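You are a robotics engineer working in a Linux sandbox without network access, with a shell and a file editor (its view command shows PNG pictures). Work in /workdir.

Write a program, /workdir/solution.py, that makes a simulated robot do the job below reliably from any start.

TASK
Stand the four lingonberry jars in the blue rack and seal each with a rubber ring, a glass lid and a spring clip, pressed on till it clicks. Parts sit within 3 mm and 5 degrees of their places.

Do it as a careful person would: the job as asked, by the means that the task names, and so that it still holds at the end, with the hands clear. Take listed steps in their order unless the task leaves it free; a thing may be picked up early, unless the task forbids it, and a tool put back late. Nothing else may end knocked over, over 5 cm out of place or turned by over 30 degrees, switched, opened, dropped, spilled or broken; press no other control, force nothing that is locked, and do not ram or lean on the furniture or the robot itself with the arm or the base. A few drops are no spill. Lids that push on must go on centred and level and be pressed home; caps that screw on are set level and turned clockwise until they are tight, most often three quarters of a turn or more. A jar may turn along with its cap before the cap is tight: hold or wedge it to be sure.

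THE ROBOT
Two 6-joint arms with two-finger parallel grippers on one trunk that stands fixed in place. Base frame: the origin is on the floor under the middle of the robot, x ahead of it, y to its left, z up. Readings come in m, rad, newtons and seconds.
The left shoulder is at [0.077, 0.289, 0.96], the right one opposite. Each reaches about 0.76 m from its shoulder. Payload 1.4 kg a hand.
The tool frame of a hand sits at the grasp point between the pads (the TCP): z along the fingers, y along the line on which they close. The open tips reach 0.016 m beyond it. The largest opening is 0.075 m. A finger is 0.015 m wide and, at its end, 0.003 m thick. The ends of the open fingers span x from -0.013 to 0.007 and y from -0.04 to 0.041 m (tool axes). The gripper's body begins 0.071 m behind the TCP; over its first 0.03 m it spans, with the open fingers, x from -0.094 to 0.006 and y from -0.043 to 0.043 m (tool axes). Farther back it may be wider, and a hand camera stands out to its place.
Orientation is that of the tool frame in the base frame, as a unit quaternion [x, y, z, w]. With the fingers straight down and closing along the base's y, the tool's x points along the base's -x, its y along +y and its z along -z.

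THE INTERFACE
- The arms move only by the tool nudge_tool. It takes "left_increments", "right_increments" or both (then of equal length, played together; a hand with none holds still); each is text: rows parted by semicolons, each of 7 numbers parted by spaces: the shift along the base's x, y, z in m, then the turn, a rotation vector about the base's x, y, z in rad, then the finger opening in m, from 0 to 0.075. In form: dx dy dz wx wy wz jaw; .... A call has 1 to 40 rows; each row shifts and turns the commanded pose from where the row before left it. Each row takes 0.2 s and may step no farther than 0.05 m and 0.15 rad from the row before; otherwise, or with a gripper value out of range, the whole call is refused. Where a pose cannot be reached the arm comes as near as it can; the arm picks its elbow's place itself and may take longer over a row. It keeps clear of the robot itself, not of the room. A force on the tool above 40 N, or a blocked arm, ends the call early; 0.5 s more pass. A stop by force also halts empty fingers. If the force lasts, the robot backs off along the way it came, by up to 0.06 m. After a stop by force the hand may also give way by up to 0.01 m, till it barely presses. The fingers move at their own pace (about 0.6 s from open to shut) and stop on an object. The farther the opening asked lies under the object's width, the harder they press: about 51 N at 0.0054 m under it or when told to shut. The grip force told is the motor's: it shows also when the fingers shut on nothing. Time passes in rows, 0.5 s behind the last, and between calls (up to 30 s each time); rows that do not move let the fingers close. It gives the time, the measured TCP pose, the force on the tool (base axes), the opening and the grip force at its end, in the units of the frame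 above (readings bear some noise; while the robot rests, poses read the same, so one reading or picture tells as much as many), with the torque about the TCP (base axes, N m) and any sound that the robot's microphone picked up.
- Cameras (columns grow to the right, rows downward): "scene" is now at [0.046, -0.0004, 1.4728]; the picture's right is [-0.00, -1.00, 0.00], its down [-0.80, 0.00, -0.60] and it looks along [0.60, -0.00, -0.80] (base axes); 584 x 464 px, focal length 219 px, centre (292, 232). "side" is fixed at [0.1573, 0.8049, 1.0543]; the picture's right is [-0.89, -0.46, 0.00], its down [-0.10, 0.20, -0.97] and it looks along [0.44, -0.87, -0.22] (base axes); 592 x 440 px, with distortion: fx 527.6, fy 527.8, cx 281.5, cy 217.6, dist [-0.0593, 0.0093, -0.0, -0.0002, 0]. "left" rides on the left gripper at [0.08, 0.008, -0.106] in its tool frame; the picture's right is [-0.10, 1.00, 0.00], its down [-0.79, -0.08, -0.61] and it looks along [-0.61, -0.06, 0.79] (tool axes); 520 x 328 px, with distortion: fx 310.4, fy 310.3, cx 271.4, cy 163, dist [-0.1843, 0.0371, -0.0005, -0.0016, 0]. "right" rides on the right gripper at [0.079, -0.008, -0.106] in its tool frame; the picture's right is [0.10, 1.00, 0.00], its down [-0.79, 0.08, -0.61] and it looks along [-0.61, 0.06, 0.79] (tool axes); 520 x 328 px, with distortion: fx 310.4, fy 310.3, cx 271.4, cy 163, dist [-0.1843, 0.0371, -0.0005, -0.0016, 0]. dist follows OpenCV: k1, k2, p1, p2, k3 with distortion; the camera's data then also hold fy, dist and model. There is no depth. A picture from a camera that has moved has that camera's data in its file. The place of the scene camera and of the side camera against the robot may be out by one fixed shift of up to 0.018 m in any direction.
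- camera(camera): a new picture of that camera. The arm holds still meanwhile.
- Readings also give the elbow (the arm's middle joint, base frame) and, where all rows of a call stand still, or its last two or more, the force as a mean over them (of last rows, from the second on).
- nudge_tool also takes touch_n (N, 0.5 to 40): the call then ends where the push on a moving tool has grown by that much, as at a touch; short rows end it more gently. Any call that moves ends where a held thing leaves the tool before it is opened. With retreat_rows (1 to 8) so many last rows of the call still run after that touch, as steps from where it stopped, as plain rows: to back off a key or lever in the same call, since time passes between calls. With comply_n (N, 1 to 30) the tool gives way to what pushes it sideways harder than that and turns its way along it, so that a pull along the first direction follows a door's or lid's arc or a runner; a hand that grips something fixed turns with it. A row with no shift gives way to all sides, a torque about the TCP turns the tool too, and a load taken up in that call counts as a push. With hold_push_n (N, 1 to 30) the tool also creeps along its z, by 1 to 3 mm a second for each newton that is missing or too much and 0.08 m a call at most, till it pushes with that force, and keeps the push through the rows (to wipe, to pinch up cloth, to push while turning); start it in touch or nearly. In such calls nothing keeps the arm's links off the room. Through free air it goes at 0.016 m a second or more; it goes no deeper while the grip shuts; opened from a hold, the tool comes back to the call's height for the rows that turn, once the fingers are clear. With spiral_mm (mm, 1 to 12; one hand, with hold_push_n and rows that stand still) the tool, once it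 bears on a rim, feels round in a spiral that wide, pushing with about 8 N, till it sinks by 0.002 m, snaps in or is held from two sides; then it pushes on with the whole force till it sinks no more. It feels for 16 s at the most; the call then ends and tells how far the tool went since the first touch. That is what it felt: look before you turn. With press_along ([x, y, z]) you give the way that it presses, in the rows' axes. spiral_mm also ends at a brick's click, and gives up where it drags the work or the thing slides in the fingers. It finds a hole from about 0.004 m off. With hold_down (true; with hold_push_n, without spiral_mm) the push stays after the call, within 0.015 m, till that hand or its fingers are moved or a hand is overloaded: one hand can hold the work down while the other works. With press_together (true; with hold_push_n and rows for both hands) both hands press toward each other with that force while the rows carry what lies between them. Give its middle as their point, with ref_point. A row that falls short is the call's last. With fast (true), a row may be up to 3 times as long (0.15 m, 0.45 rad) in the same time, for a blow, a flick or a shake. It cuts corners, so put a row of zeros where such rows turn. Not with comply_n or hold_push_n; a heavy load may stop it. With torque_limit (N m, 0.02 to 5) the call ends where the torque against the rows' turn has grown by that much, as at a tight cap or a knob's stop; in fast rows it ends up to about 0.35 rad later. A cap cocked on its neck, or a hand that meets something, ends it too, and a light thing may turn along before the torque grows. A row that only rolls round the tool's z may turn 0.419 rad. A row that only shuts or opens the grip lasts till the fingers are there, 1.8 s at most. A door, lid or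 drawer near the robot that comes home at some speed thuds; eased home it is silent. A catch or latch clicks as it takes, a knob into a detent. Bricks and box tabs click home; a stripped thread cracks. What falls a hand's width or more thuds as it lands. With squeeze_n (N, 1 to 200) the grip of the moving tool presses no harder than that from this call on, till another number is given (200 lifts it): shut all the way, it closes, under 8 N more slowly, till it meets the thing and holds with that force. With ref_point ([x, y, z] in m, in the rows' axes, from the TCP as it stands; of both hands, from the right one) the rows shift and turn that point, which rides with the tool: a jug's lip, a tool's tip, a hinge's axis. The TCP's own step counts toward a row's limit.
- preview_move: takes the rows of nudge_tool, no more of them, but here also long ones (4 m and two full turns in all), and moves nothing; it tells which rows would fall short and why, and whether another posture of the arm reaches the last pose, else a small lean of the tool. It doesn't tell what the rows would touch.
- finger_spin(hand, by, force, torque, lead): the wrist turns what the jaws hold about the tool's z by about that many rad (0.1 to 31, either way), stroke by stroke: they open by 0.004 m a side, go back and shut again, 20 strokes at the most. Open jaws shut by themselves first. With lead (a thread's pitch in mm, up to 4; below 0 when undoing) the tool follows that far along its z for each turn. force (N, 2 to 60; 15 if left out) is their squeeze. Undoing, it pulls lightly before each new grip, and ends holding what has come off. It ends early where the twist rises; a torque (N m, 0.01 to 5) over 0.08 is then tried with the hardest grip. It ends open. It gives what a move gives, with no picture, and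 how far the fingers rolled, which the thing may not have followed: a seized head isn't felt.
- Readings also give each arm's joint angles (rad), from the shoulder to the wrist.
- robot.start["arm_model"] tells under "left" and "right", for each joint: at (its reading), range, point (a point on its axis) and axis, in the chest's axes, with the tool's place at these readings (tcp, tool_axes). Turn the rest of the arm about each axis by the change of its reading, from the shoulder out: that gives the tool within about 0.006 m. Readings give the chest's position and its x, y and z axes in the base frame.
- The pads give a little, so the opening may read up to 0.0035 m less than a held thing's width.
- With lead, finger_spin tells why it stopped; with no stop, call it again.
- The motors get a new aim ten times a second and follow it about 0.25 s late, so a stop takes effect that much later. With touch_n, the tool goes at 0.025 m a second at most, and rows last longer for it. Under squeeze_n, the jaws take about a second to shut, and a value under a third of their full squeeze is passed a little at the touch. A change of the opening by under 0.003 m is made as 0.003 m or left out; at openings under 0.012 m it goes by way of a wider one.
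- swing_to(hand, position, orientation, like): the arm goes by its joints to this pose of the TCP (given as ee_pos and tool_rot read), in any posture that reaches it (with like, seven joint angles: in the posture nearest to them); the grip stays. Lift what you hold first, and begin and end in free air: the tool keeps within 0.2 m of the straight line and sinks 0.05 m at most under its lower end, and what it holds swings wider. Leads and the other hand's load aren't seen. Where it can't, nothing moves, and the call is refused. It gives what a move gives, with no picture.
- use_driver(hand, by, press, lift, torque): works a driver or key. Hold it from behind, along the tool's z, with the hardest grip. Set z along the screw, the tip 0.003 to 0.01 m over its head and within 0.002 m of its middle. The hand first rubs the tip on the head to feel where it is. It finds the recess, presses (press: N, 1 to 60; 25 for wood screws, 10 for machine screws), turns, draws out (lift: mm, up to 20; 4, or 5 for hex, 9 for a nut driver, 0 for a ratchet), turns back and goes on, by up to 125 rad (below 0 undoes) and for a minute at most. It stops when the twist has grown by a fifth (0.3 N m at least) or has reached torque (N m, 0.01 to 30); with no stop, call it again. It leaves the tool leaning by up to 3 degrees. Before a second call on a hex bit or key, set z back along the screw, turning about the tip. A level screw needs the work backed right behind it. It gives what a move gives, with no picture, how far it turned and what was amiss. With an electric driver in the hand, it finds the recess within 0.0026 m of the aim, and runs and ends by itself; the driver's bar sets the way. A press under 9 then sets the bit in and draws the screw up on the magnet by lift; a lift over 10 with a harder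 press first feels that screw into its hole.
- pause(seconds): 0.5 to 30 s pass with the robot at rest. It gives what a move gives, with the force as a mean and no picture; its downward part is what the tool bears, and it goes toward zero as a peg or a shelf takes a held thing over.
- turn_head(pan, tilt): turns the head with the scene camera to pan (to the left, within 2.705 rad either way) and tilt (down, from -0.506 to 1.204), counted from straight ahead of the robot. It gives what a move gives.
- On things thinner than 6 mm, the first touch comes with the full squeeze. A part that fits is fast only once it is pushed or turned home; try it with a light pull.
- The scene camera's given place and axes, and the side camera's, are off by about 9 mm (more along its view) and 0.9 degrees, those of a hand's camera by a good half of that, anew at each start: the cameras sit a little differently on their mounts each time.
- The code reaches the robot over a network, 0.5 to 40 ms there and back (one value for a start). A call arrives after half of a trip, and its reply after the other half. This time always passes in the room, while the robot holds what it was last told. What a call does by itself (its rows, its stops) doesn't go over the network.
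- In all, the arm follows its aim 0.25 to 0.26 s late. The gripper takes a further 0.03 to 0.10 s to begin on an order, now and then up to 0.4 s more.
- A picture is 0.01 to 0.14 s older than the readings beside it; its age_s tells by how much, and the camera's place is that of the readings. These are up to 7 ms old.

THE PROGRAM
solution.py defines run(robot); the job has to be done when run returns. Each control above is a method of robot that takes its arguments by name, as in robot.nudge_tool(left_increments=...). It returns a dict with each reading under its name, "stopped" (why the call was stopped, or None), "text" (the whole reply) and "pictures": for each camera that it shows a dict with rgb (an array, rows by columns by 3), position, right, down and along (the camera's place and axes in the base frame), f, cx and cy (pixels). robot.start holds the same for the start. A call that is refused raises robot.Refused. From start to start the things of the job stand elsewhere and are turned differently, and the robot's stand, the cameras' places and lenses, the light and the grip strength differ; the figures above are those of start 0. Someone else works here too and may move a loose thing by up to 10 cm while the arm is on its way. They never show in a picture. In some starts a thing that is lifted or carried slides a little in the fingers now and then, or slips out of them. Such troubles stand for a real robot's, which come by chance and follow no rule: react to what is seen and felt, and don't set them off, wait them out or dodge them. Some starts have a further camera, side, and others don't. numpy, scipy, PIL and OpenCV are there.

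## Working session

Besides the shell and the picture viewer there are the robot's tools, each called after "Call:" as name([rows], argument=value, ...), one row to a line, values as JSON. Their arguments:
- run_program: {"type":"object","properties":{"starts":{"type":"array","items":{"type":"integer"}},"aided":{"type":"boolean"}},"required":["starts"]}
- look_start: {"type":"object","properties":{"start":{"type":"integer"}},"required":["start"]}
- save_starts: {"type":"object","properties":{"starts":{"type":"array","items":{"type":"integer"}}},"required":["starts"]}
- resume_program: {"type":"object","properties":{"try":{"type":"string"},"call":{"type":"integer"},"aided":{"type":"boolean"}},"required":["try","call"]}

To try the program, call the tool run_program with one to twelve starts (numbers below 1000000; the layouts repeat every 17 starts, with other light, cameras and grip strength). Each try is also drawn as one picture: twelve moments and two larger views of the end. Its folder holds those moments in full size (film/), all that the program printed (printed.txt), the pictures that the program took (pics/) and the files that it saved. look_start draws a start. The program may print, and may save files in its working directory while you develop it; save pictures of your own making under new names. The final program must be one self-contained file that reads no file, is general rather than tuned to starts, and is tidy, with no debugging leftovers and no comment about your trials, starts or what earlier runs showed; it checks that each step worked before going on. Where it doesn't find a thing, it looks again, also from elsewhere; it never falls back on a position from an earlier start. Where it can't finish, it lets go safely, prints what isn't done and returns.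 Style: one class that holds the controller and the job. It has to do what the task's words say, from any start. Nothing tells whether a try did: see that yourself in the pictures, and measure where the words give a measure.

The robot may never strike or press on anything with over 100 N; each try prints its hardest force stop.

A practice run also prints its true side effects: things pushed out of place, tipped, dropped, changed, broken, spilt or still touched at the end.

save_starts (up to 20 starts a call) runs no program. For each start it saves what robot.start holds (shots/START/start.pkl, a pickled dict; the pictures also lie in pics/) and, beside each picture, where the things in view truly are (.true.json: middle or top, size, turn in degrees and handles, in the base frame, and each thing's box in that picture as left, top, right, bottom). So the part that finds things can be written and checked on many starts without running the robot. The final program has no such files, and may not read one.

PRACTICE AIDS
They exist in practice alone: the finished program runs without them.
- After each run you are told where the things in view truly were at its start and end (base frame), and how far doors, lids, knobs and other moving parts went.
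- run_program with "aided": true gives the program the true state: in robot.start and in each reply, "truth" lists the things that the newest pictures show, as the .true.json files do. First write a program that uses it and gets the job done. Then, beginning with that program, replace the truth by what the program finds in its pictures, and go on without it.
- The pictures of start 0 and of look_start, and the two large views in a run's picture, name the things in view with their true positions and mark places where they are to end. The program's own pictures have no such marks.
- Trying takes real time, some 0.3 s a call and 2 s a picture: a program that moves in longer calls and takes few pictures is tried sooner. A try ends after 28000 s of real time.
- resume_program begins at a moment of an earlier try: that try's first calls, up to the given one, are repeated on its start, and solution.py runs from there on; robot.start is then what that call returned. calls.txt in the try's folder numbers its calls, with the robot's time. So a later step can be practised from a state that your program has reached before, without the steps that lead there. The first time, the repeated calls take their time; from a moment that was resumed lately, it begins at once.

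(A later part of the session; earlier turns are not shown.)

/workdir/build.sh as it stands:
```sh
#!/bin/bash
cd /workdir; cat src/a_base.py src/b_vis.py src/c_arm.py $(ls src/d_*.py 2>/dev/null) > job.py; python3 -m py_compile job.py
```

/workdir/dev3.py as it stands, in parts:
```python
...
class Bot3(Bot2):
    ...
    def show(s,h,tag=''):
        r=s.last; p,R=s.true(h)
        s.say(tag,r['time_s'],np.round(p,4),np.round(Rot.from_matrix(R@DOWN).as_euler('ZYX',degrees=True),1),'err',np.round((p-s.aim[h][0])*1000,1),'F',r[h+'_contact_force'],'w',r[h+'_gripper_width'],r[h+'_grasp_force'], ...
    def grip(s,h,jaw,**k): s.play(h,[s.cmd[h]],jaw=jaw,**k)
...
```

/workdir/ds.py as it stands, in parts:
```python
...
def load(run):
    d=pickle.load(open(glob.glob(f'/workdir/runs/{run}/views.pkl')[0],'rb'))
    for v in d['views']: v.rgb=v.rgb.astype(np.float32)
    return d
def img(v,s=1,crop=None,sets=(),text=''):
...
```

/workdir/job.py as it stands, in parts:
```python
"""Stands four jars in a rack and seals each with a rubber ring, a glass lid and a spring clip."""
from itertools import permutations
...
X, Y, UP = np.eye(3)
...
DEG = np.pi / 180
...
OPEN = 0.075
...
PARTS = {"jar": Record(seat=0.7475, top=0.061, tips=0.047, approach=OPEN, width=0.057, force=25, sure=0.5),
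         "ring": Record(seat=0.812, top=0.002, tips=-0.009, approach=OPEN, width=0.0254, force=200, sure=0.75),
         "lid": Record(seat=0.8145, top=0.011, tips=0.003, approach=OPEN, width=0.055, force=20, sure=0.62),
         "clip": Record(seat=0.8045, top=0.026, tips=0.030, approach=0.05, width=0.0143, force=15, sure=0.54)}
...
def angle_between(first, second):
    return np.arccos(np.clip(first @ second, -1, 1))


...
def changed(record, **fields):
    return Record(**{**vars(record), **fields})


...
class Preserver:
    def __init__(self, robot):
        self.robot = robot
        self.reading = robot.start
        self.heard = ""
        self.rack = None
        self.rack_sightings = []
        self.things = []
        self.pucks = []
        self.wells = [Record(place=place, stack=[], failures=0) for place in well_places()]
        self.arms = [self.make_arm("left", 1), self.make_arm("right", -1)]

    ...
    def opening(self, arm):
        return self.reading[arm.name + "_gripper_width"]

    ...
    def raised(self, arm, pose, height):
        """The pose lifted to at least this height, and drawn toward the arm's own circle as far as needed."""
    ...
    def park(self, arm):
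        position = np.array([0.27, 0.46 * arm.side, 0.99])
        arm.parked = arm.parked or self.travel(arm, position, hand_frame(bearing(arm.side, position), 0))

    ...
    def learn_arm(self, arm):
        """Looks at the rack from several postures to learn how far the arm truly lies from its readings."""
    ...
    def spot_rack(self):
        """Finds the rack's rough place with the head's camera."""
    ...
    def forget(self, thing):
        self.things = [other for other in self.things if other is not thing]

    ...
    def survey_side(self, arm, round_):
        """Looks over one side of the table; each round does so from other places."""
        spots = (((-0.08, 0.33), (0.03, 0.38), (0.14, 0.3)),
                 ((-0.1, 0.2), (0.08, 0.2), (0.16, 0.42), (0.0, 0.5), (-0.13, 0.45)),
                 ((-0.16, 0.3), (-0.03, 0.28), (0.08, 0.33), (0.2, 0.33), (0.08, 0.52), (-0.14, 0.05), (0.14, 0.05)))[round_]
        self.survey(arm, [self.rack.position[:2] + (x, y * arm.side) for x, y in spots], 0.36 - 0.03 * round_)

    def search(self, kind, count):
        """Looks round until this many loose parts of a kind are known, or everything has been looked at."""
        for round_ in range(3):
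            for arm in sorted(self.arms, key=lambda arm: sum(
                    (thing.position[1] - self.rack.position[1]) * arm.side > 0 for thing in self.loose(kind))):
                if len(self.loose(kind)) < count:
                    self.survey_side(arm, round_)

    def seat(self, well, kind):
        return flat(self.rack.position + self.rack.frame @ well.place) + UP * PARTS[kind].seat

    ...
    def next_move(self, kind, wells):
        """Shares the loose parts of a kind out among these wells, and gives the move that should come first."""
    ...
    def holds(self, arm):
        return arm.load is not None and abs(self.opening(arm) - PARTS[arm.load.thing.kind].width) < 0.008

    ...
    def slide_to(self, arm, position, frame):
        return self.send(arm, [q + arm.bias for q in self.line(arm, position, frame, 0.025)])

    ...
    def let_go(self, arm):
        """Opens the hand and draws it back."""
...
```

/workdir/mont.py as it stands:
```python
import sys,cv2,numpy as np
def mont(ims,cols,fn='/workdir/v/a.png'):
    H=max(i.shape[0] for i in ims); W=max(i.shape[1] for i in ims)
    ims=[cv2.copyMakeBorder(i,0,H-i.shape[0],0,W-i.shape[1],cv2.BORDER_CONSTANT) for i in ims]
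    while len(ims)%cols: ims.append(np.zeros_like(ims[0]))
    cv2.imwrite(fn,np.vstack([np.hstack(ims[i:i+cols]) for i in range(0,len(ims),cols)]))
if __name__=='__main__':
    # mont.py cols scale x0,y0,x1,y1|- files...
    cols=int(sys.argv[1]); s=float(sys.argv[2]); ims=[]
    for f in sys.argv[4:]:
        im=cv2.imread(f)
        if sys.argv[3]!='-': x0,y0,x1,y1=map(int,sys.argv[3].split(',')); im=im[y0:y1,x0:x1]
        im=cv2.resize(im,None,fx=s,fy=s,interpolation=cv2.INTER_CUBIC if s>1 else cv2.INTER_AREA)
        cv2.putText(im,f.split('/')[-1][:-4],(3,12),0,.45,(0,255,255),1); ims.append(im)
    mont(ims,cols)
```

```bash
cd /workdir && ls src && wc -l src/* job.py
```

```text
a_base.py
b_vis.py
c_arm.py
d_find.py
d_plan.py
d_take.py
d_zput.py
   503 src/a_base.py
   215 src/b_vis.py
   293 src/c_arm.py
   113 src/d_find.py
    76 src/d_plan.py
   139 src/d_take.py
    94 src/d_zput.py
  1433 job.py
  2866 total
```

```bash
cd /workdir && cat > src/d_zzjob.py <<'E'

    # ------------------------------------------------------------ the job

    def inspect(self, arm, well, thing):
        view = self.picture(arm)
        return True

    def recover(self, arm):
        if self.holds(arm):
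            self.let_go(arm)
        elif arm.load:
            self.forget(arm.load.thing)
            arm.load, arm.jaw = None, OPEN
            self.slide_to(arm, *self.raised(arm, arm.aim, arm.aim[0][2] + 0.05))

    def fit_one(self, kind, wells):
        self.search(kind, len(wells))
        move = self.next_move(kind, wells)
        if move is None:
            for well in wells:
                well.failures += 3
            return
        try:
            self.take(move)
            self.put(move.arm, move.well)
            if self.inspect(move.arm, move.well, move.thing):
                move.thing.well = move.well
                move.well.stack.append(move.thing)
        except RuntimeError as trouble:
            self.report(trouble)
            move.well.failures += 1
            self.recover(move.arm)

    def report(self, text):
        print(text)

    def prepare(self):
        for arm in self.arms:
            self.park(arm)
        if not self.spot_rack():
            return False
        for arm in self.arms:
            self.learn_arm(arm)
            self.survey_side(arm, 0)
        return True

    def work(self):
        for level, kind in enumerate(PARTS):
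            while True:
                wells = [well for well in self.wells if len(well.stack) == level and well.failures < 6]
                if not wells:
                    break
                self.fit_one(kind, wells)
        for arm in self.arms:
            self.park(arm)
E
cat > wrap.py <<'E'
"""development wrapper: logs calls, views and truth"""
import pickle, time, os, traceback, numpy as np, job
from job import *
cv2.setNumThreads(1)
np.set_printoptions(precision=4,suppress=True,linewidth=190)
class Rec:
    def __init__(s,robot): s._r=robot; s.start=robot.start; s.Refused=robot.Refused; s.n=0; s.note(robot.start)
    def note(s,r):
        if r.get('truth'): s.now=r['truth']
    def __getattr__(s,name):
        if name=='now': return []
        f=getattr(s._r,name)
        def g(**k):
            r=f(**k); s.n+=1; s.note(r); return r
        return g
KIND={'lingonberry jar':'jar','rubber ring':'ring','glass lid':'lid','spring clip':'clip','preserving rack':'rack'}
STATE=('arms','rack','things','wells','pucks','rack_sightings')
def mm(v): return '('+' '.join(f'{x*1e3:.1f}' for x in v)+')'
def tl(f): return f'{angle_between(UP,f[:,2])/DEG:.1f}'
def centre(t):
    c=np.array(t['centre'],float)
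    if KIND.get(t['name'])=='clip': y=t['yaw']*DEG; c[:2]-=.0063*np.array([-np.sin(y),np.cos(y)])
    return c
class Dev(Preserver):
    def __init__(s,robot,ck=None):
        s.out=open('out.txt','w'); s.views=[]; s.tag=''; s.t0=time.time(); s.step=0
        if ck is None: super().__init__(Rec(robot))
        else:
            d=pickle.load(open(ck,'rb')); s.robot=Rec(robot); s.reading=robot.start; s.heard=''; s.robot.n=d.pop('n'); s.step=d.pop('step'); s.__dict__.update(d)
    def say(s,*a): print(f"[{s.robot.n} {s.reading['time_s']:.0f}s]",*a,file=s.out,flush=True)
    def report(s,t): s.say('TROUBLE',t)
    def ck(s): 
        os.makedirs('ck',exist_ok=True); d={k:v for k,v in vars(s).items() if k not in('out','views','tag','t0','robot','reading','heard')}; d['n']=s.robot.n; pickle.dump(d,open(f'ck/{s.robot.n}.pkl','wb'))
    def picture(s,arm):
        v=super().picture(arm); v.arm=arm.name; v.tag=s.tag; v.truth=s.robot.now; v.call=s.robot.n
        w=changed(v,rgb=v.rgb.astype(np.uint8),mount=arm.mount,step=s.step,snap=pickle.dumps(dict(load=arm.load,rack=s.rack,wells=s.wells,things=s.things,well=getattr(s,'cur',None))))
        s.views.append(w); return v
    def send(s,arm,*a,**k):
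        ok=super().send(arm,*a,**k)
        odd=[l for l in s.reading['text'].split('\n') if not l.startswith(('left_','right_','time','chest','head','left joints','right joints','truth'))]
        if odd: s.say('  !',arm.name,[o[:110] for o in odd])
        return ok
    def true(s,kind,p):
        T=[t for t in s.robot.now if KIND.get(t['name'])==kind]
        return min(T,key=lambda t:np.linalg.norm(centre(t)-p)) if T else None
    def fit_one(s,kind,wells):
        s.step+=1; s.ck(); s.say(f'=== step {s.step} {kind}'); s.tag='search'; super().fit_one(kind,wells)
    def take(s,m):
        s.cur=m.well; s.tag='take'; s.say('take',m.arm.name,m.thing.kind,m.thing.position.round(3),'tilt',tl(m.thing.frame),f'cost {m.cost:.1f} lean {m.lean/DEG:.0f} yaw {m.yaw/DEG:.0f}'); super().take(m)
    def close_look(s,m):
        r=super().close_look(m); s.say(' seen',m.thing.position.round(4),'tilt',tl(m.thing.frame),f'score {m.thing.score:.2f} lean {m.lean/DEG:.0f} yaw {m.yaw/DEG:.0f}'); s.tag='held'; return r
    def see_load(s,arm,view,*a):
        p=arm.load.position.copy(); f=super().see_load(arm,view,*a); l=arm.load
        s.say(' load',mm(l.position),'d',mm(f.position-p),f'pitch {np.arctan2(-f.frame[0,2],-f.frame[2,2])/DEG:.1f} roll {f.frame[1,2]/DEG:.1f} score {f.score:.2f} w {s.opening(arm):.4f}'); return f
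    def sight_jar(s,arm,views,well,*a):
        f=super().sight_jar(arm,views,well,*a); s.say(' jar',f and (mm(f.position-s.seat(well,'jar')),round(f.score,2))); return f
    def sight_rack(s,arm,view,*a):
        f=super().sight_rack(arm,view,*a); s.say(' rack',f and (mm(f.position-s.rack.position),round(f.fit,2),f.seen)); return f
    def put(s,arm,well): s.tag='put'; return super().put(arm,well)
    def press(s,arm):
        r=super().press(arm); s.say(' press',r); return r
    def inspect(s,arm,well,thing):
        s.tag='inspect'; r=super().inspect(arm,well,thing); t=s.true(thing.kind,thing.position); j=s.true('jar',s.seat(well,'jar')+UP*.03)
        s.say(' INSPECT',thing.kind,r,'truth',t and (t['centre'][2],t['tilt'],j and mm((centre(t)-centre(j))[:2]))); return r
    def save(s):
        pickle.dump(dict(views=s.views,arms=s.arms,rack=s.rack,things=s.things,sightings=s.rack_sightings),open('views.pkl','wb')); s.say('real',round(time.time()-s.t0))
E
cat > solution.py <<'E'
import os; os.environ['OMP_NUM_THREADS']=os.environ['OPENBLAS_NUM_THREADS']='1'
import sys; sys.path.insert(0,'/workdir')
from wrap import *
CK=None
def run(robot):
    b=Dev(robot,CK)
    try:
        if CK or b.prepare(): b.work()
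    except Exception: b.say(traceback.format_exc())
    finally: b.save()
E
./build.sh
```

```text
(no output)
```

Call:
run_program(starts=[0,2], aided=true)

```text
start 0: the program ran to its end; ended at 1888 s after 1064 calls; force stops 0; side effects: preserve jar1 on the floor; picture: runs/034_start0/film.png
truly, at the start (base frame, m): preserving rack middle [0.513, -0.068, 0.759], turned -87.0 degrees; lingonberry jar middle [0.678, 0.33, 0.768], turned 80.0 degrees; rubber ring middle [0.56, 0.13, 0.767], turned -90.0 degrees; glass lid middle [0.64, 0.208, 0.746], turned -118.0 degrees; lingonberry jar middle [0.636, -0.449, 0.776], turned 135.0 degrees; rubber ring middle [0.551, -0.249, 0.767], turned -87.0 degrees; glass lid middle [0.578, -0.322, 0.756], turned 74.0 degrees; lingonberry jar middle [0.392, 0.347, 0.786], turned -90.0 degrees; rubber ring middle [0.39, 0.13, 0.767], turned -90.0 degrees; glass lid middle [0.475, 0.33, 0.756], turned -90.0 degrees; lingonberry jar middle [0.393, -0.459, 0.786], turned -87.0 degrees; rubber ring middle [0.381, -0.259, 0.767], turned -87.0 degrees; glass lid middle [0.478, -0.454, 0.756], turned -87.0 degrees; spring clip middle [0.468, 0.217, 0.772], turned 122.0 degrees; spring clip middle [0.472, -0.251, 0.772], turned -62.0 degrees; spring clip middle [0.359, 0.205, 0.77], turned -115.0 degrees
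truly, at the end (base frame, m): preserving rack middle [0.513, -0.068, 0.759], turned -87.0 degrees; lingonberry jar middle [0.412, 0.261, 0.778], turned -33.0 degrees; rubber ring middle [0.551, 0.127, 0.766], turned -110.0 degrees; glass lid middle [0.64, 0.208, 0.746], turned -118.0 degrees; lingonberry jar middle [0.345, -0.017, 0.028], turned 90.0 degrees; rubber ring middle [0.559, -0.243, 0.766], turned -93.0 degrees; glass lid middle [0.579, -0.323, 0.756], turned 74.0 degrees; lingonberry jar middle [0.466, -0.121, 0.784], turned -144.0 degrees; rubber ring middle [0.393, 0.141, 0.766], turned -56.0 degrees; glass lid middle [0.474, 0.331, 0.756], turned -90.0 degrees; lingonberry jar middle [0.566, -0.115, 0.784], turned -40.0 degrees; rubber ring middle [0.373, -0.264, 0.766], turned -75.0 degrees; glass lid middle [0.479, -0.455, 0.756], turned -86.0 degrees; spring clip middle [0.468, 0.218, 0.772], turned 122.0 degrees; spring clip middle [0.472, -0.253, 0.772], turned -61.0 degrees; spring clip middle [0.358, 0.206, 0.77], turned -114.0 degrees

start 2: the program ran to its end; ended at 1106 s after 646 calls; force stops 0; side effects: none; picture: runs/034_start2/film.png
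truly, at the start (base frame, m): preserving rack middle [0.43, 0.096, 0.759], turned -98.0 degrees; lingonberry jar middle [0.557, 0.508, 0.786], turned -81.0 degrees; rubber ring middle [0.553, 0.289, 0.767], turned -93.0 degrees; glass lid middle [0.539, 0.41, 0.756], turned 178.0 degrees; lingonberry jar middle [0.573, -0.301, 0.786], turned -111.0 degrees; rubber ring middle [0.56, -0.1, 0.767], turned -90.0 degrees; glass lid middle [0.619, -0.207, 0.753], turned 161.0 degrees; lingonberry jar middle [0.358, 0.506, 0.786], turned 0.0 degrees; rubber ring middle [0.383, 0.298, 0.767], turned -93.0 degrees; glass lid middle [0.479, 0.493, 0.756], turned -93.0 degrees; lingonberry jar middle [0.384, -0.411, 0.768], turned -173.0 degrees; rubber ring middle [0.39, -0.1, 0.767], turned -90.0 degrees; glass lid middle [0.475, -0.3, 0.756], turned -90.0 degrees; spring clip middle [0.474, 0.293, 0.772], turned -93.0 degrees; spring clip middle [0.439, -0.212, 0.772], turned 176.0 degrees; spring clip middle [0.354, 0.42, 0.77], turned -73.0 degrees
truly, at the end (base frame, m): preserving rack middle [0.43, 0.096, 0.759], turned -98.0 degrees; lingonberry jar middle [0.486, 0.138, 0.784], turned -115.0 degrees; rubber ring middle [0.526, 0.303, 0.763], turned -153.0 degrees; glass lid middle [0.499, 0.141, 0.823], turned 156.0 degrees; lingonberry jar middle [0.473, 0.04, 0.784], turned -73.0 degrees; rubber ring middle [0.558, -0.11, 0.766], turned -119.0 degrees; glass lid middle [0.629, -0.213, 0.753], turned 167.0 degrees; lingonberry jar middle [0.388, 0.152, 0.784], turned -65.0 degrees; rubber ring middle [0.485, 0.138, 0.813], turned -109.0 degrees; glass lid middle [0.481, 0.493, 0.756], turned -93.0 degrees; lingonberry jar middle [0.374, 0.054, 0.784],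 turned 40.0 degrees; rubber ring middle [0.388, -0.099, 0.766], turned -76.0 degrees; glass lid middle [0.48, -0.306, 0.756], turned -91.0 degrees; spring clip middle [0.506, 0.138, 0.825], turned -113.0 degrees; spring clip middle [0.446, -0.217, 0.772], turned 175.0 degrees; spring clip middle [0.355, 0.419, 0.77], turned -73.0 degrees
```

```bash
cd /workdir; cut -c1-170 runs/034_start0/out.txt | head -120
```

```text
[47 71s] === step 1 jar
[47 71s] take right jar [ 0.384 -0.467  0.747] tilt 1.8 cost 0.7 lean 20 yaw -27
[50 80s]  seen [ 0.3848 -0.4693  0.75  ] tilt 0.3 score 0.74 lean 20 yaw -28
[56 89s]  load (20.6 0.0 62.7) d (0.1 0.0 0.2) pitch 18.8 roll -0.2 score 0.61 w 0.0570
[59 94s]  load (20.5 -0.0 62.7) d (-0.1 -0.0 0.0) pitch 18.3 roll -0.1 score 0.49 w 0.0570
[59 94s]  rack ('(-0.4 -2.5 1.0)', np.float64(0.75), 164)
[64 104s]  load (20.8 0.1 62.7) d (0.3 0.1 -0.0) pitch 18.8 roll -0.5 score 0.49 w 0.0570
[73 118s]  INSPECT jar True truth (0.784, 0, '(0.0 0.0)')
[73 118s] === step 2 jar
[73 118s] take right jar [ 0.63  -0.462  0.74 ] tilt 1.9 cost 1.9 lean 30 yaw -16
[76 124s]  seen [ 0.6304 -0.4657  0.7398] tilt 0.2 score 0.53 lean 30 yaw -16
[82 133s]  load (34.2 1.7 64.6) d (-4.2 1.7 2.4) pitch 33.7 roll -0.2 score 0.47 w 0.0570
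[85 139s]  load (33.6 -0.2 65.6) d (-0.6 -2.0 1.0) pitch 33.7 roll 0.2 score 0.42 w 0.0570
[85 139s]  rack None
[97 155s]  load (33.5 1.1 66.2) d (-0.1 1.3 0.6) pitch 33.8 roll -0.3 score 0.42 w 0.0567
[97 155s]  rack None
[109 171s]  load (33.5 1.1 66.2) d (0.3 0.3 0.1) pitch 34.2 roll -0.5 score 0.40 w 0.0567
[109 171s]  rack None
[118 181s] TROUBLE the place for the jar can't be seen
[119 182s]   ! right ['heard: thud']
[120 183s]   ! right ['right hand out of reach, approached as far as the arm can: row 3 (row 3: joint 4 at its end (1 is at the shoul', 'heard: thud, thud']
[121 184s]   ! right ['right hand out of reach, approached as far as the arm can: row 1 (row 1: joint 4 at its end (1 is at the shoul']
[122 185s] === step 3 jar
[122 185s] take right jar [ 0.63  -0.466  0.74 ] tilt 0.2 cost 2.9 lean 30 yaw -1
[128 195s] TROUBLE the jar is not where it was
[128 195s] === step 4 jar
[223 362s] take left jar [0.396 0.342 0.75 ] tilt 2.1 cost 1.6 lean 30 yaw 7
[226 369s]  seen [0.3978 0.3415 0.749 ] tilt 0.2 score 0.59 lean 30 yaw 7
[232 379s]  load (28.3 0.5 59.6) d (-2.6 0.5 2.0) pitch 31.5 roll -0.4 score 0.56 w 0.0570
[235 385s]  load (28.9 0.4 61.8) d (0.6 -0.1 2.1) pitch 33.1 roll -0.3 score 0.51 w 0.0570
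[235 385s]  rack ('(2.9 1.8 1.7)', np.float64(0.77), 69)
[240 394s]  load (29.1 0.6 62.8) d (0.2 0.2 1.0) pitch 34.0 roll -0.7 score 0.52 w 0.0570
[248 406s]  INSPECT jar True truth (0.784, 0, '(0.0 0.0)')
[248 406s] === step 5 jar
[344 580s] take left jar [0.65  0.326 0.767] tilt 89.7 cost 4.3 lean 15 yaw 0
[350 591s] TROUBLE the jar is not where it was
[350 591s] === step 6 jar
[446 767s] take left jar [0.65  0.326 0.766] tilt 89.4 cost 4.4 lean 15 yaw 0
[452 778s] TROUBLE the jar is not where it was
[452 778s] === step 7 jar
[548 954s] take left jar [0.65  0.326 0.767] tilt 89.3 cost 4.2 lean 15 yaw 0
[554 964s] TROUBLE the jar is not where it was
[554 964s] === step 8 jar
[650 1140s] take left jar [0.65  0.326 0.765] tilt 89.6 cost 4.6 lean 15 yaw 0
[656 1150s] TROUBLE the jar is not where it was
[656 1150s] === step 9 jar
[752 1325s] take left jar [0.65  0.326 0.767] tilt 89.7 cost 4.2 lean 15 yaw 0
[755 1333s]  seen [0.6513 0.3242 0.7621] tilt 87.6 score 0.66 lean 15 yaw 0
[762 1345s]  load (52.7 -0.0 -37.1) d (-8.9 -3.2 103.2) pitch 39.5 roll 1.0 score 0.38 w 0.0575
[765 1349s]  load (52.7 -0.0 -37.1) d (-44.3 2.0 -6.4) pitch -172.0 roll -0.7 score 0.39 w 0.0567
[766 1349s]  load (52.7 -0.0 -37.1) d (3.3 -2.0 11.5) pitch 133.5 roll -0.6 score 0.25 w 0.0567
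[766 1349s] TROUBLE the jar can't be brought to its place
[768 1352s]   ! left ['left hand out of reach, approached as far as the arm can: row 3 (row 3: joint 4 at its end (1 is at the should']
[770 1354s] === step 10 jar
[790 1387s] take left jar [0.383 0.288 0.766] tilt 86.8 cost 4.5 lean 35 yaw 0
[796 1399s] TROUBLE the jar is not where it was
[796 1399s] === step 11 jar
[816 1435s] take left jar [0.383 0.288 0.767] tilt 87.6 cost 4.6 lean 35 yaw 0
[822 1447s] TROUBLE the jar is not where it was
[822 1447s] === step 12 jar
[842 1482s] take left jar [0.383 0.288 0.767] tilt 87.6 cost 4.6 lean 35 yaw 0
[848 1494s] TROUBLE the jar is not where it was
[848 1494s] === step 13 jar
[868 1531s] take left jar [0.383 0.287 0.766] tilt 86.3 cost 4.5 lean 35 yaw 0
[874 1544s] TROUBLE the jar is not where it was
[874 1544s] === step 14 jar
[874 1544s] take left jar [0.651 0.324 0.762] tilt 87.6 cost 4.7 lean 15 yaw 0
[880 1556s] TROUBLE the jar is not where it was
[880 1556s] === step 15 ring
[880 1556s] take right ring [0.393 0.127 0.765] tilt 1.4 cost 0.7 lean 20 yaw 97
[884 1570s]  seen [0.4005 0.1252 0.7661] tilt 0.2 score 0.86 lean 20 yaw 96
[891 1583s]   ! right ['stopped in row 1 (right hand): the held thing left the tool; the commanded pose is now the measured one']
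[893 1585s] TROUBLE the ring is not in the hand
[894 1586s] === step 16 ring
[894 1586s] take right ring [ 0.55  -0.26   0.759] tilt 0.7 cost 0.9 lean 20 yaw -25
[897 1593s]  seen [ 0.5492 -0.2612  0.7661] tilt 0.1 score 0.97 lean 20 yaw -25
[902 1602s]   ! right ['stopped in row 3 (right hand): the held thing left the tool; the commanded pose is now the measured one']
[905 1606s] TROUBLE the ring is not in the hand
[906 1607s] === step 17 ring
[906 1607s] take right ring [ 0.374 -0.265  0.765] tilt 1.2 cost 0.4 lean 20 yaw 21
[909 1613s]  seen [ 0.3776 -0.2693  0.7659] tilt 0.0 score 0.95 lean 20 yaw 21
[914 1622s]   ! right ['stopped in row 3 (right hand): the held thing left the tool; the commanded pose is now the measured one']
[917 1626s] TROUBLE the ring is not in the hand
[918 1628s] === step 18 ring
[927 1641s] take right ring [ 0.368 -0.277  0.767] tilt 14.0 cost 1.3 lean 20 yaw 34
[933 1654s]  seen [ 0.372  -0.2749  0.763 ] tilt 32.8 score 0.94 lean -5 yaw 35
[940 1666s]   ! right ['stopped in row 3 (right hand): the held thing left the tool; the commanded pose is now the measured one']
[941 1666s] TROUBLE the ring is not in the hand
[942 1667s] === step 19 ring
[942 1667s] take right ring [ 0.559 -0.252  0.753] tilt 27.3 cost 4.0 lean 40 yaw 50
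[948 1676s] TROUBLE the ring is not where it was
[948 1676s] === step 20 ring
[948 1676s] take right ring [ 0.561 -0.257  0.752] tilt 27.6 cost 3.9 lean 30 yaw 50
[954 1687s]  seen [ 0.553  -0.2568  0.7664] tilt 30.5 score 0.86 lean 30 yaw 35
[961 1699s]   ! right ['stopped in row 3 (right hand): the held thing left the tool; the commanded pose is now the measured one']
[962 1699s] TROUBLE the ring is not in the hand
[963 1701s] === step 21 ring
[963 1701s] take left ring [0.563 0.122 0.76 ] tilt 0.8 cost 1.4 lean 30 yaw -4
[967 1710s]  seen [0.5654 0.1198 0.765 ] tilt 0.2 score 0.95 lean 30 yaw -5
[972 1720s]   ! left ['stopped in row 3 (left hand): the held thing left the tool; the commanded pose is now the measured one']
[975 1724s] TROUBLE the ring is not in the hand
[976 1725s] === step 22 ring
[985 1738s] take right ring [0.549 0.127 0.762] tilt 28.6 cost 26.2 lean 25 yaw 41
[992 1754s]  seen [0.5607 0.1188 0.7666] tilt 32.7 score 0.85 lean 20 yaw 40
[1001 1771s]   ! right ['stopped in row 3 (right hand): the held thing left the tool; the commanded pose is now the measured one']
[1002 1771s] TROUBLE the ring is not in the hand
[1003 1772s] === step 23 ring
[1003 1772s] take left ring [0.395 0.129 0.758] tilt 26.4 cost 5.0 lean 30 yaw 48
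[1007 1783s]  seen [0.401  0.1241 0.7633] tilt 29.4 score 0.83 lean 30 yaw 48
[1014 1795s]   ! left ['stopped in row 3 (left hand): the held thing left the tool; the commanded pose is now the measured one']
[1015 1795s] TROUBLE the ring is not in the hand
[1016 1796s] === step 24 ring
[1025 1810s] take right ring [0.55  0.122 0.762] tilt 28.8 cost 2.3 lean 15 yaw 26
[1032 1825s]  seen [0.5621 0.1142 0.766 ] tilt 33.0 score 0.88 lean 10 yaw 25
[1039 1838s]   ! right ['stopped in row 3 (right hand): the held thing left the tool; the commanded pose is now the measured one']
[1040 1838s] TROUBLE the ring is not in the hand
[1041 1839s] === step 25 ring
[1041 1839s] take left ring [0.393 0.138 0.764] tilt 28.0 cost 5.6 lean 30 yaw -56
[1048 1853s] TROUBLE the ring is not where it was
[1048 1853s] === step 26 ring
```

```bash
cd /workdir && grep -v "^\[.*===\|  load" runs/034_start2/out.txt | cut -c1-130 | head -62; cat > sv.py <<'E'
# sv.py run cols scale call call ... : show the pictures taken at these calls (or ranges a-b)
from ds import *
d=load(sys.argv[1]); want=[tuple(map(int,(a.split('-')*2)[:2])) if '-' in a else (int(a),int(a)) for a in sys.argv[4:]]
mont([img(v,float(sys.argv[3]),text=f'{v.call} {v.tag}') for v in d['views'] if any(a<=v.call<=b for a,b in want)],int(sys.argv[2]))
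E
python3 sv.py 034_start0 4 .9 76-97 345-348 755-766
```

```text
[47 68s] take right jar [ 0.564 -0.3    0.746] tilt 1.3 cost 0.7 lean 20 yaw 0
[50 76s]  seen [ 0.5621 -0.3002  0.7493] tilt 0.2 score 0.65 lean 15 yaw -0
[59 90s]  rack ('(-0.2 0.3 0.1)', np.float64(0.68), 276)
[73 114s]  INSPECT jar True truth (0.784, 0, '(0.0 0.0)')
[73 114s] take right jar [ 0.375 -0.378  0.769] tilt 90.1 cost 0.3 lean 10 yaw 0
[76 122s]  seen [ 0.3794 -0.3729  0.7624] tilt 87.7 score 0.65 lean 10 yaw 0
[89 144s]  rack ('(0.0 0.2 0.3)', np.float64(0.73), 180)
[103 168s]  INSPECT jar True truth (0.784, 0, '(0.0 0.0)')
[103 168s] take left jar [0.546 0.51  0.751] tilt 1.9 cost 0.8 lean 20 yaw 8
[107 178s]  seen [0.5466 0.5188 0.7503] tilt 0.3 score 0.59 lean 20 yaw 9
[117 195s]  rack ('(1.4 3.5 -0.4)', np.float64(0.92), 72)
[129 214s]  INSPECT jar True truth (0.784, 0, '(0.0 0.0)')
[129 214s] take left jar [0.346 0.513 0.749] tilt 1.4 cost 0.3 lean 10 yaw 37
[132 219s]  seen [0.3423 0.514  0.75  ] tilt 0.4 score 0.73 lean 10 yaw 37
[141 234s]  rack ('(-1.2 -1.2 -0.4)', np.float64(0.9), 91)
[153 253s]  INSPECT jar True truth (0.784, 0, '(0.0 0.0)')
[153 253s] take left ring [0.365 0.299 0.763] tilt 0.3 cost 0.0 lean 10 yaw -0
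[156 258s]  seen [0.3701 0.3022 0.7661] tilt 0.1 score 0.98 lean 10 yaw 0
[161 267s]   ! left ['stopped in row 3 (left hand): the held thing left the tool; the commanded pose is now the measured one']
[167 276s]  jar ('(1.0 0.3 -0.6)', np.float64(0.64))
[171 283s]  jar ('(1.0 0.5 -0.0)', np.float64(0.61))
[180 295s]  INSPECT ring True truth (0.813, 0, '(0.0 0.0)')
[180 295s] take left ring [0.541 0.29  0.764] tilt 0.6 cost 0.4 lean 20 yaw -1
[183 299s]  seen [0.5425 0.2966 0.7661] tilt 0.0 score 0.98 lean 20 yaw -0
[188 308s]   ! left ['stopped in row 3 (left hand): the held thing left the tool; the commanded pose is now the measured one']
[191 312s] TROUBLE the ring is not in the hand
[201 326s] take right ring [ 0.55  -0.098  0.762] tilt 1.4 cost 0.7 lean 20 yaw 7
[205 338s]  seen [ 0.5491 -0.0982  0.7659] tilt 0.1 score 0.96 lean 20 yaw 7
[211 350s]   ! right ['stopped in row 3 (right hand): the held thing left the tool; the commanded pose is now the measured one']
[214 354s] TROUBLE the ring is not in the hand
[235 389s] take right ring [ 0.379 -0.097  0.759] tilt 1.2 cost 0.0 lean 10 yaw 32
[238 397s]  seen [ 0.3781 -0.1005  0.7659] tilt 0.2 score 0.98 lean 10 yaw 32
[245 409s]   ! right ['stopped in row 3 (right hand): the held thing left the tool; the commanded pose is now the measured one']
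[246 409s] TROUBLE the ring is not in the hand
[267 443s] take right ring [ 0.375 -0.104  0.765] tilt 6.0 cost 0.5 lean 10 yaw 47
[270 451s]  seen [ 0.3755 -0.1025  0.7659] tilt 8.2 score 0.91 lean 10 yaw 32
[277 464s]   ! right ['stopped in row 3 (right hand): the held thing left the tool; the commanded pose is now the measured one']
[278 464s] TROUBLE the ring is not in the hand
[299 499s] take right ring [ 0.37  -0.106  0.76 ] tilt 27.4 cost 0.8 lean 5 yaw 47
[302 508s]  seen [ 0.3709 -0.1061  0.7634] tilt 32.3 score 0.90 lean 5 yaw 47
[309 520s]   ! right ['stopped in row 3 (right hand): the held thing left the tool; the commanded pose is now the measured one']
[310 520s] TROUBLE the ring is not in the hand
[331 554s] take right ring [ 0.369 -0.108  0.763] tilt 27.3 cost 0.8 lean 5 yaw 47
[334 563s]  seen [ 0.3704 -0.107   0.7635] tilt 31.5 score 0.90 lean 5 yaw 47
[341 575s]   ! right ['stopped in row 3 (right hand): the held thing left the tool; the commanded pose is now the measured one']
[342 575s] TROUBLE the ring is not in the hand
[363 610s] take right ring [ 0.377 -0.107  0.766] tilt 11.0 cost 1.2 lean 5 yaw 46
[366 618s]  seen [ 0.377  -0.106   0.7663] tilt 13.0 score 0.89 lean 5 yaw 46
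[374 633s]   ! right ['stopped in row 3 (right hand): the held thing left the tool; the commanded pose is now the measured one']
[375 633s] TROUBLE the ring is not in the hand
[384 648s]   ! left ['left hand out of reach, approached as far as the arm can: row 5 (row 5: joint 4 at its end (1 is at the shou
[396 667s] take right ring [ 0.37  -0.109  0.764] tilt 26.6 cost 1.0 lean 5 yaw 47
[399 676s]  seen [ 0.3714 -0.1067  0.7639] tilt 31.5 score 0.91 lean 5 yaw 47
[406 688s]   ! right ['stopped in row 3 (right hand): the held thing left the tool; the commanded pose is now the measured one']
[407 688s] TROUBLE the ring is not in the hand
[408 689s] take left ring [ 0.541 -0.094  0.762] tilt 28.5 cost 1.3 lean 10 yaw -9
[412 700s]  seen [ 0.548  -0.0962  0.7674] tilt 32.5 score 0.90 lean 10 yaw -9
[422 718s] TROUBLE the ring is not in the hand
[433 737s] take right ring [ 0.379 -0.111  0.764] tilt 28.8 cost 3.4 lean 15 yaw 31
[439 751s]  seen [ 0.3796 -0.1083  0.7637] tilt 32.1 score 0.90 lean -10 yaw 31
[446 763s]   ! right ['stopped in row 3 (right hand): the held thing left the tool; the commanded pose is now the measured one']
[447 763s] TROUBLE the ring is not in the hand
```

View /workdir/v/a.png

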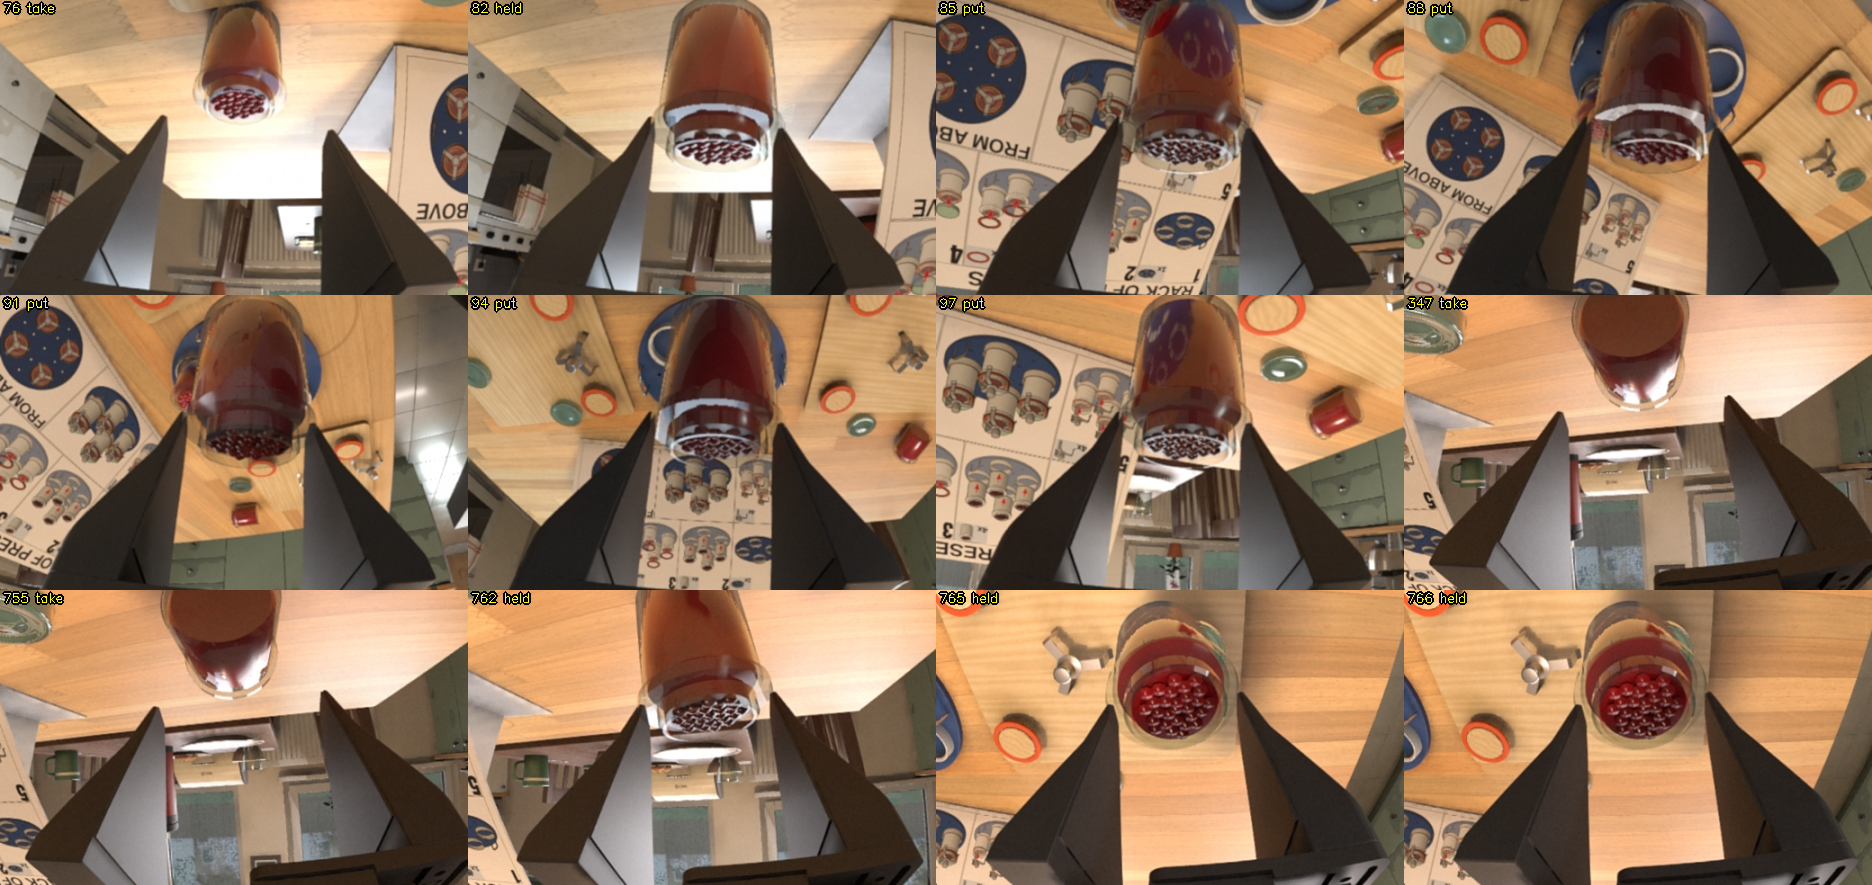

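```bash
cd /workdir && for r in 017 018 019 020 021 022 023; do echo "== $r"; tail -n 7 runs/${r}_start0/calls.txt | cut -c1-210; done 2>/dev/null | head -64; python3 sv.py 034_start2 4 .9 156-164 183-191 205-214 270-278 302
```

```text
== 017
63 95.6 s camera
64 98.4 s nudge_tool
65 99.3 s nudge_tool
66 100.8 s nudge_tool
67 103.1 s nudge_tool
68 103.1 s camera
69 105.9 s nudge_tool
== 018
31 48.0 s nudge_tool
32 48.0 s camera
33 49.9 s nudge_tool
34 49.9 s camera
35 51.7 s nudge_tool
36 51.8 s camera
37 53.3 s nudge_tool
== 019
34 53.9 s nudge_tool
35 53.9 s camera
36 54.6 s nudge_tool
37 58.0 s nudge_tool
38 60.9 s nudge_tool
39 60.9 s camera
40 63.6 s nudge_tool
== 020
56 81.9 s camera
57 84.6 s nudge_tool
58 85.9 s nudge_tool
59 86.0 s camera
60 88.5 s nudge_tool
61 88.5 s camera
62 91.2 s nudge_tool
== 021
30 43.2 s camera
31 44.6 s nudge_tool
32 44.6 s camera
33 45.9 s nudge_tool
34 45.9 s camera
35 47.2 s nudge_tool
36 47.3 s camera
== 022
26 41.3 s camera
27 43.5 s nudge_tool
28 43.5 s camera
29 45.6 s nudge_tool
30 45.7 s camera
31 47.8 s nudge_tool
32 47.8 s camera
== 023
27 42.7 s camera
28 44.5 s nudge_tool
29 44.5 s camera
30 46.6 s nudge_tool
31 46.7 s camera
32 48.8 s nudge_tool
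33 48.8 s camera
```

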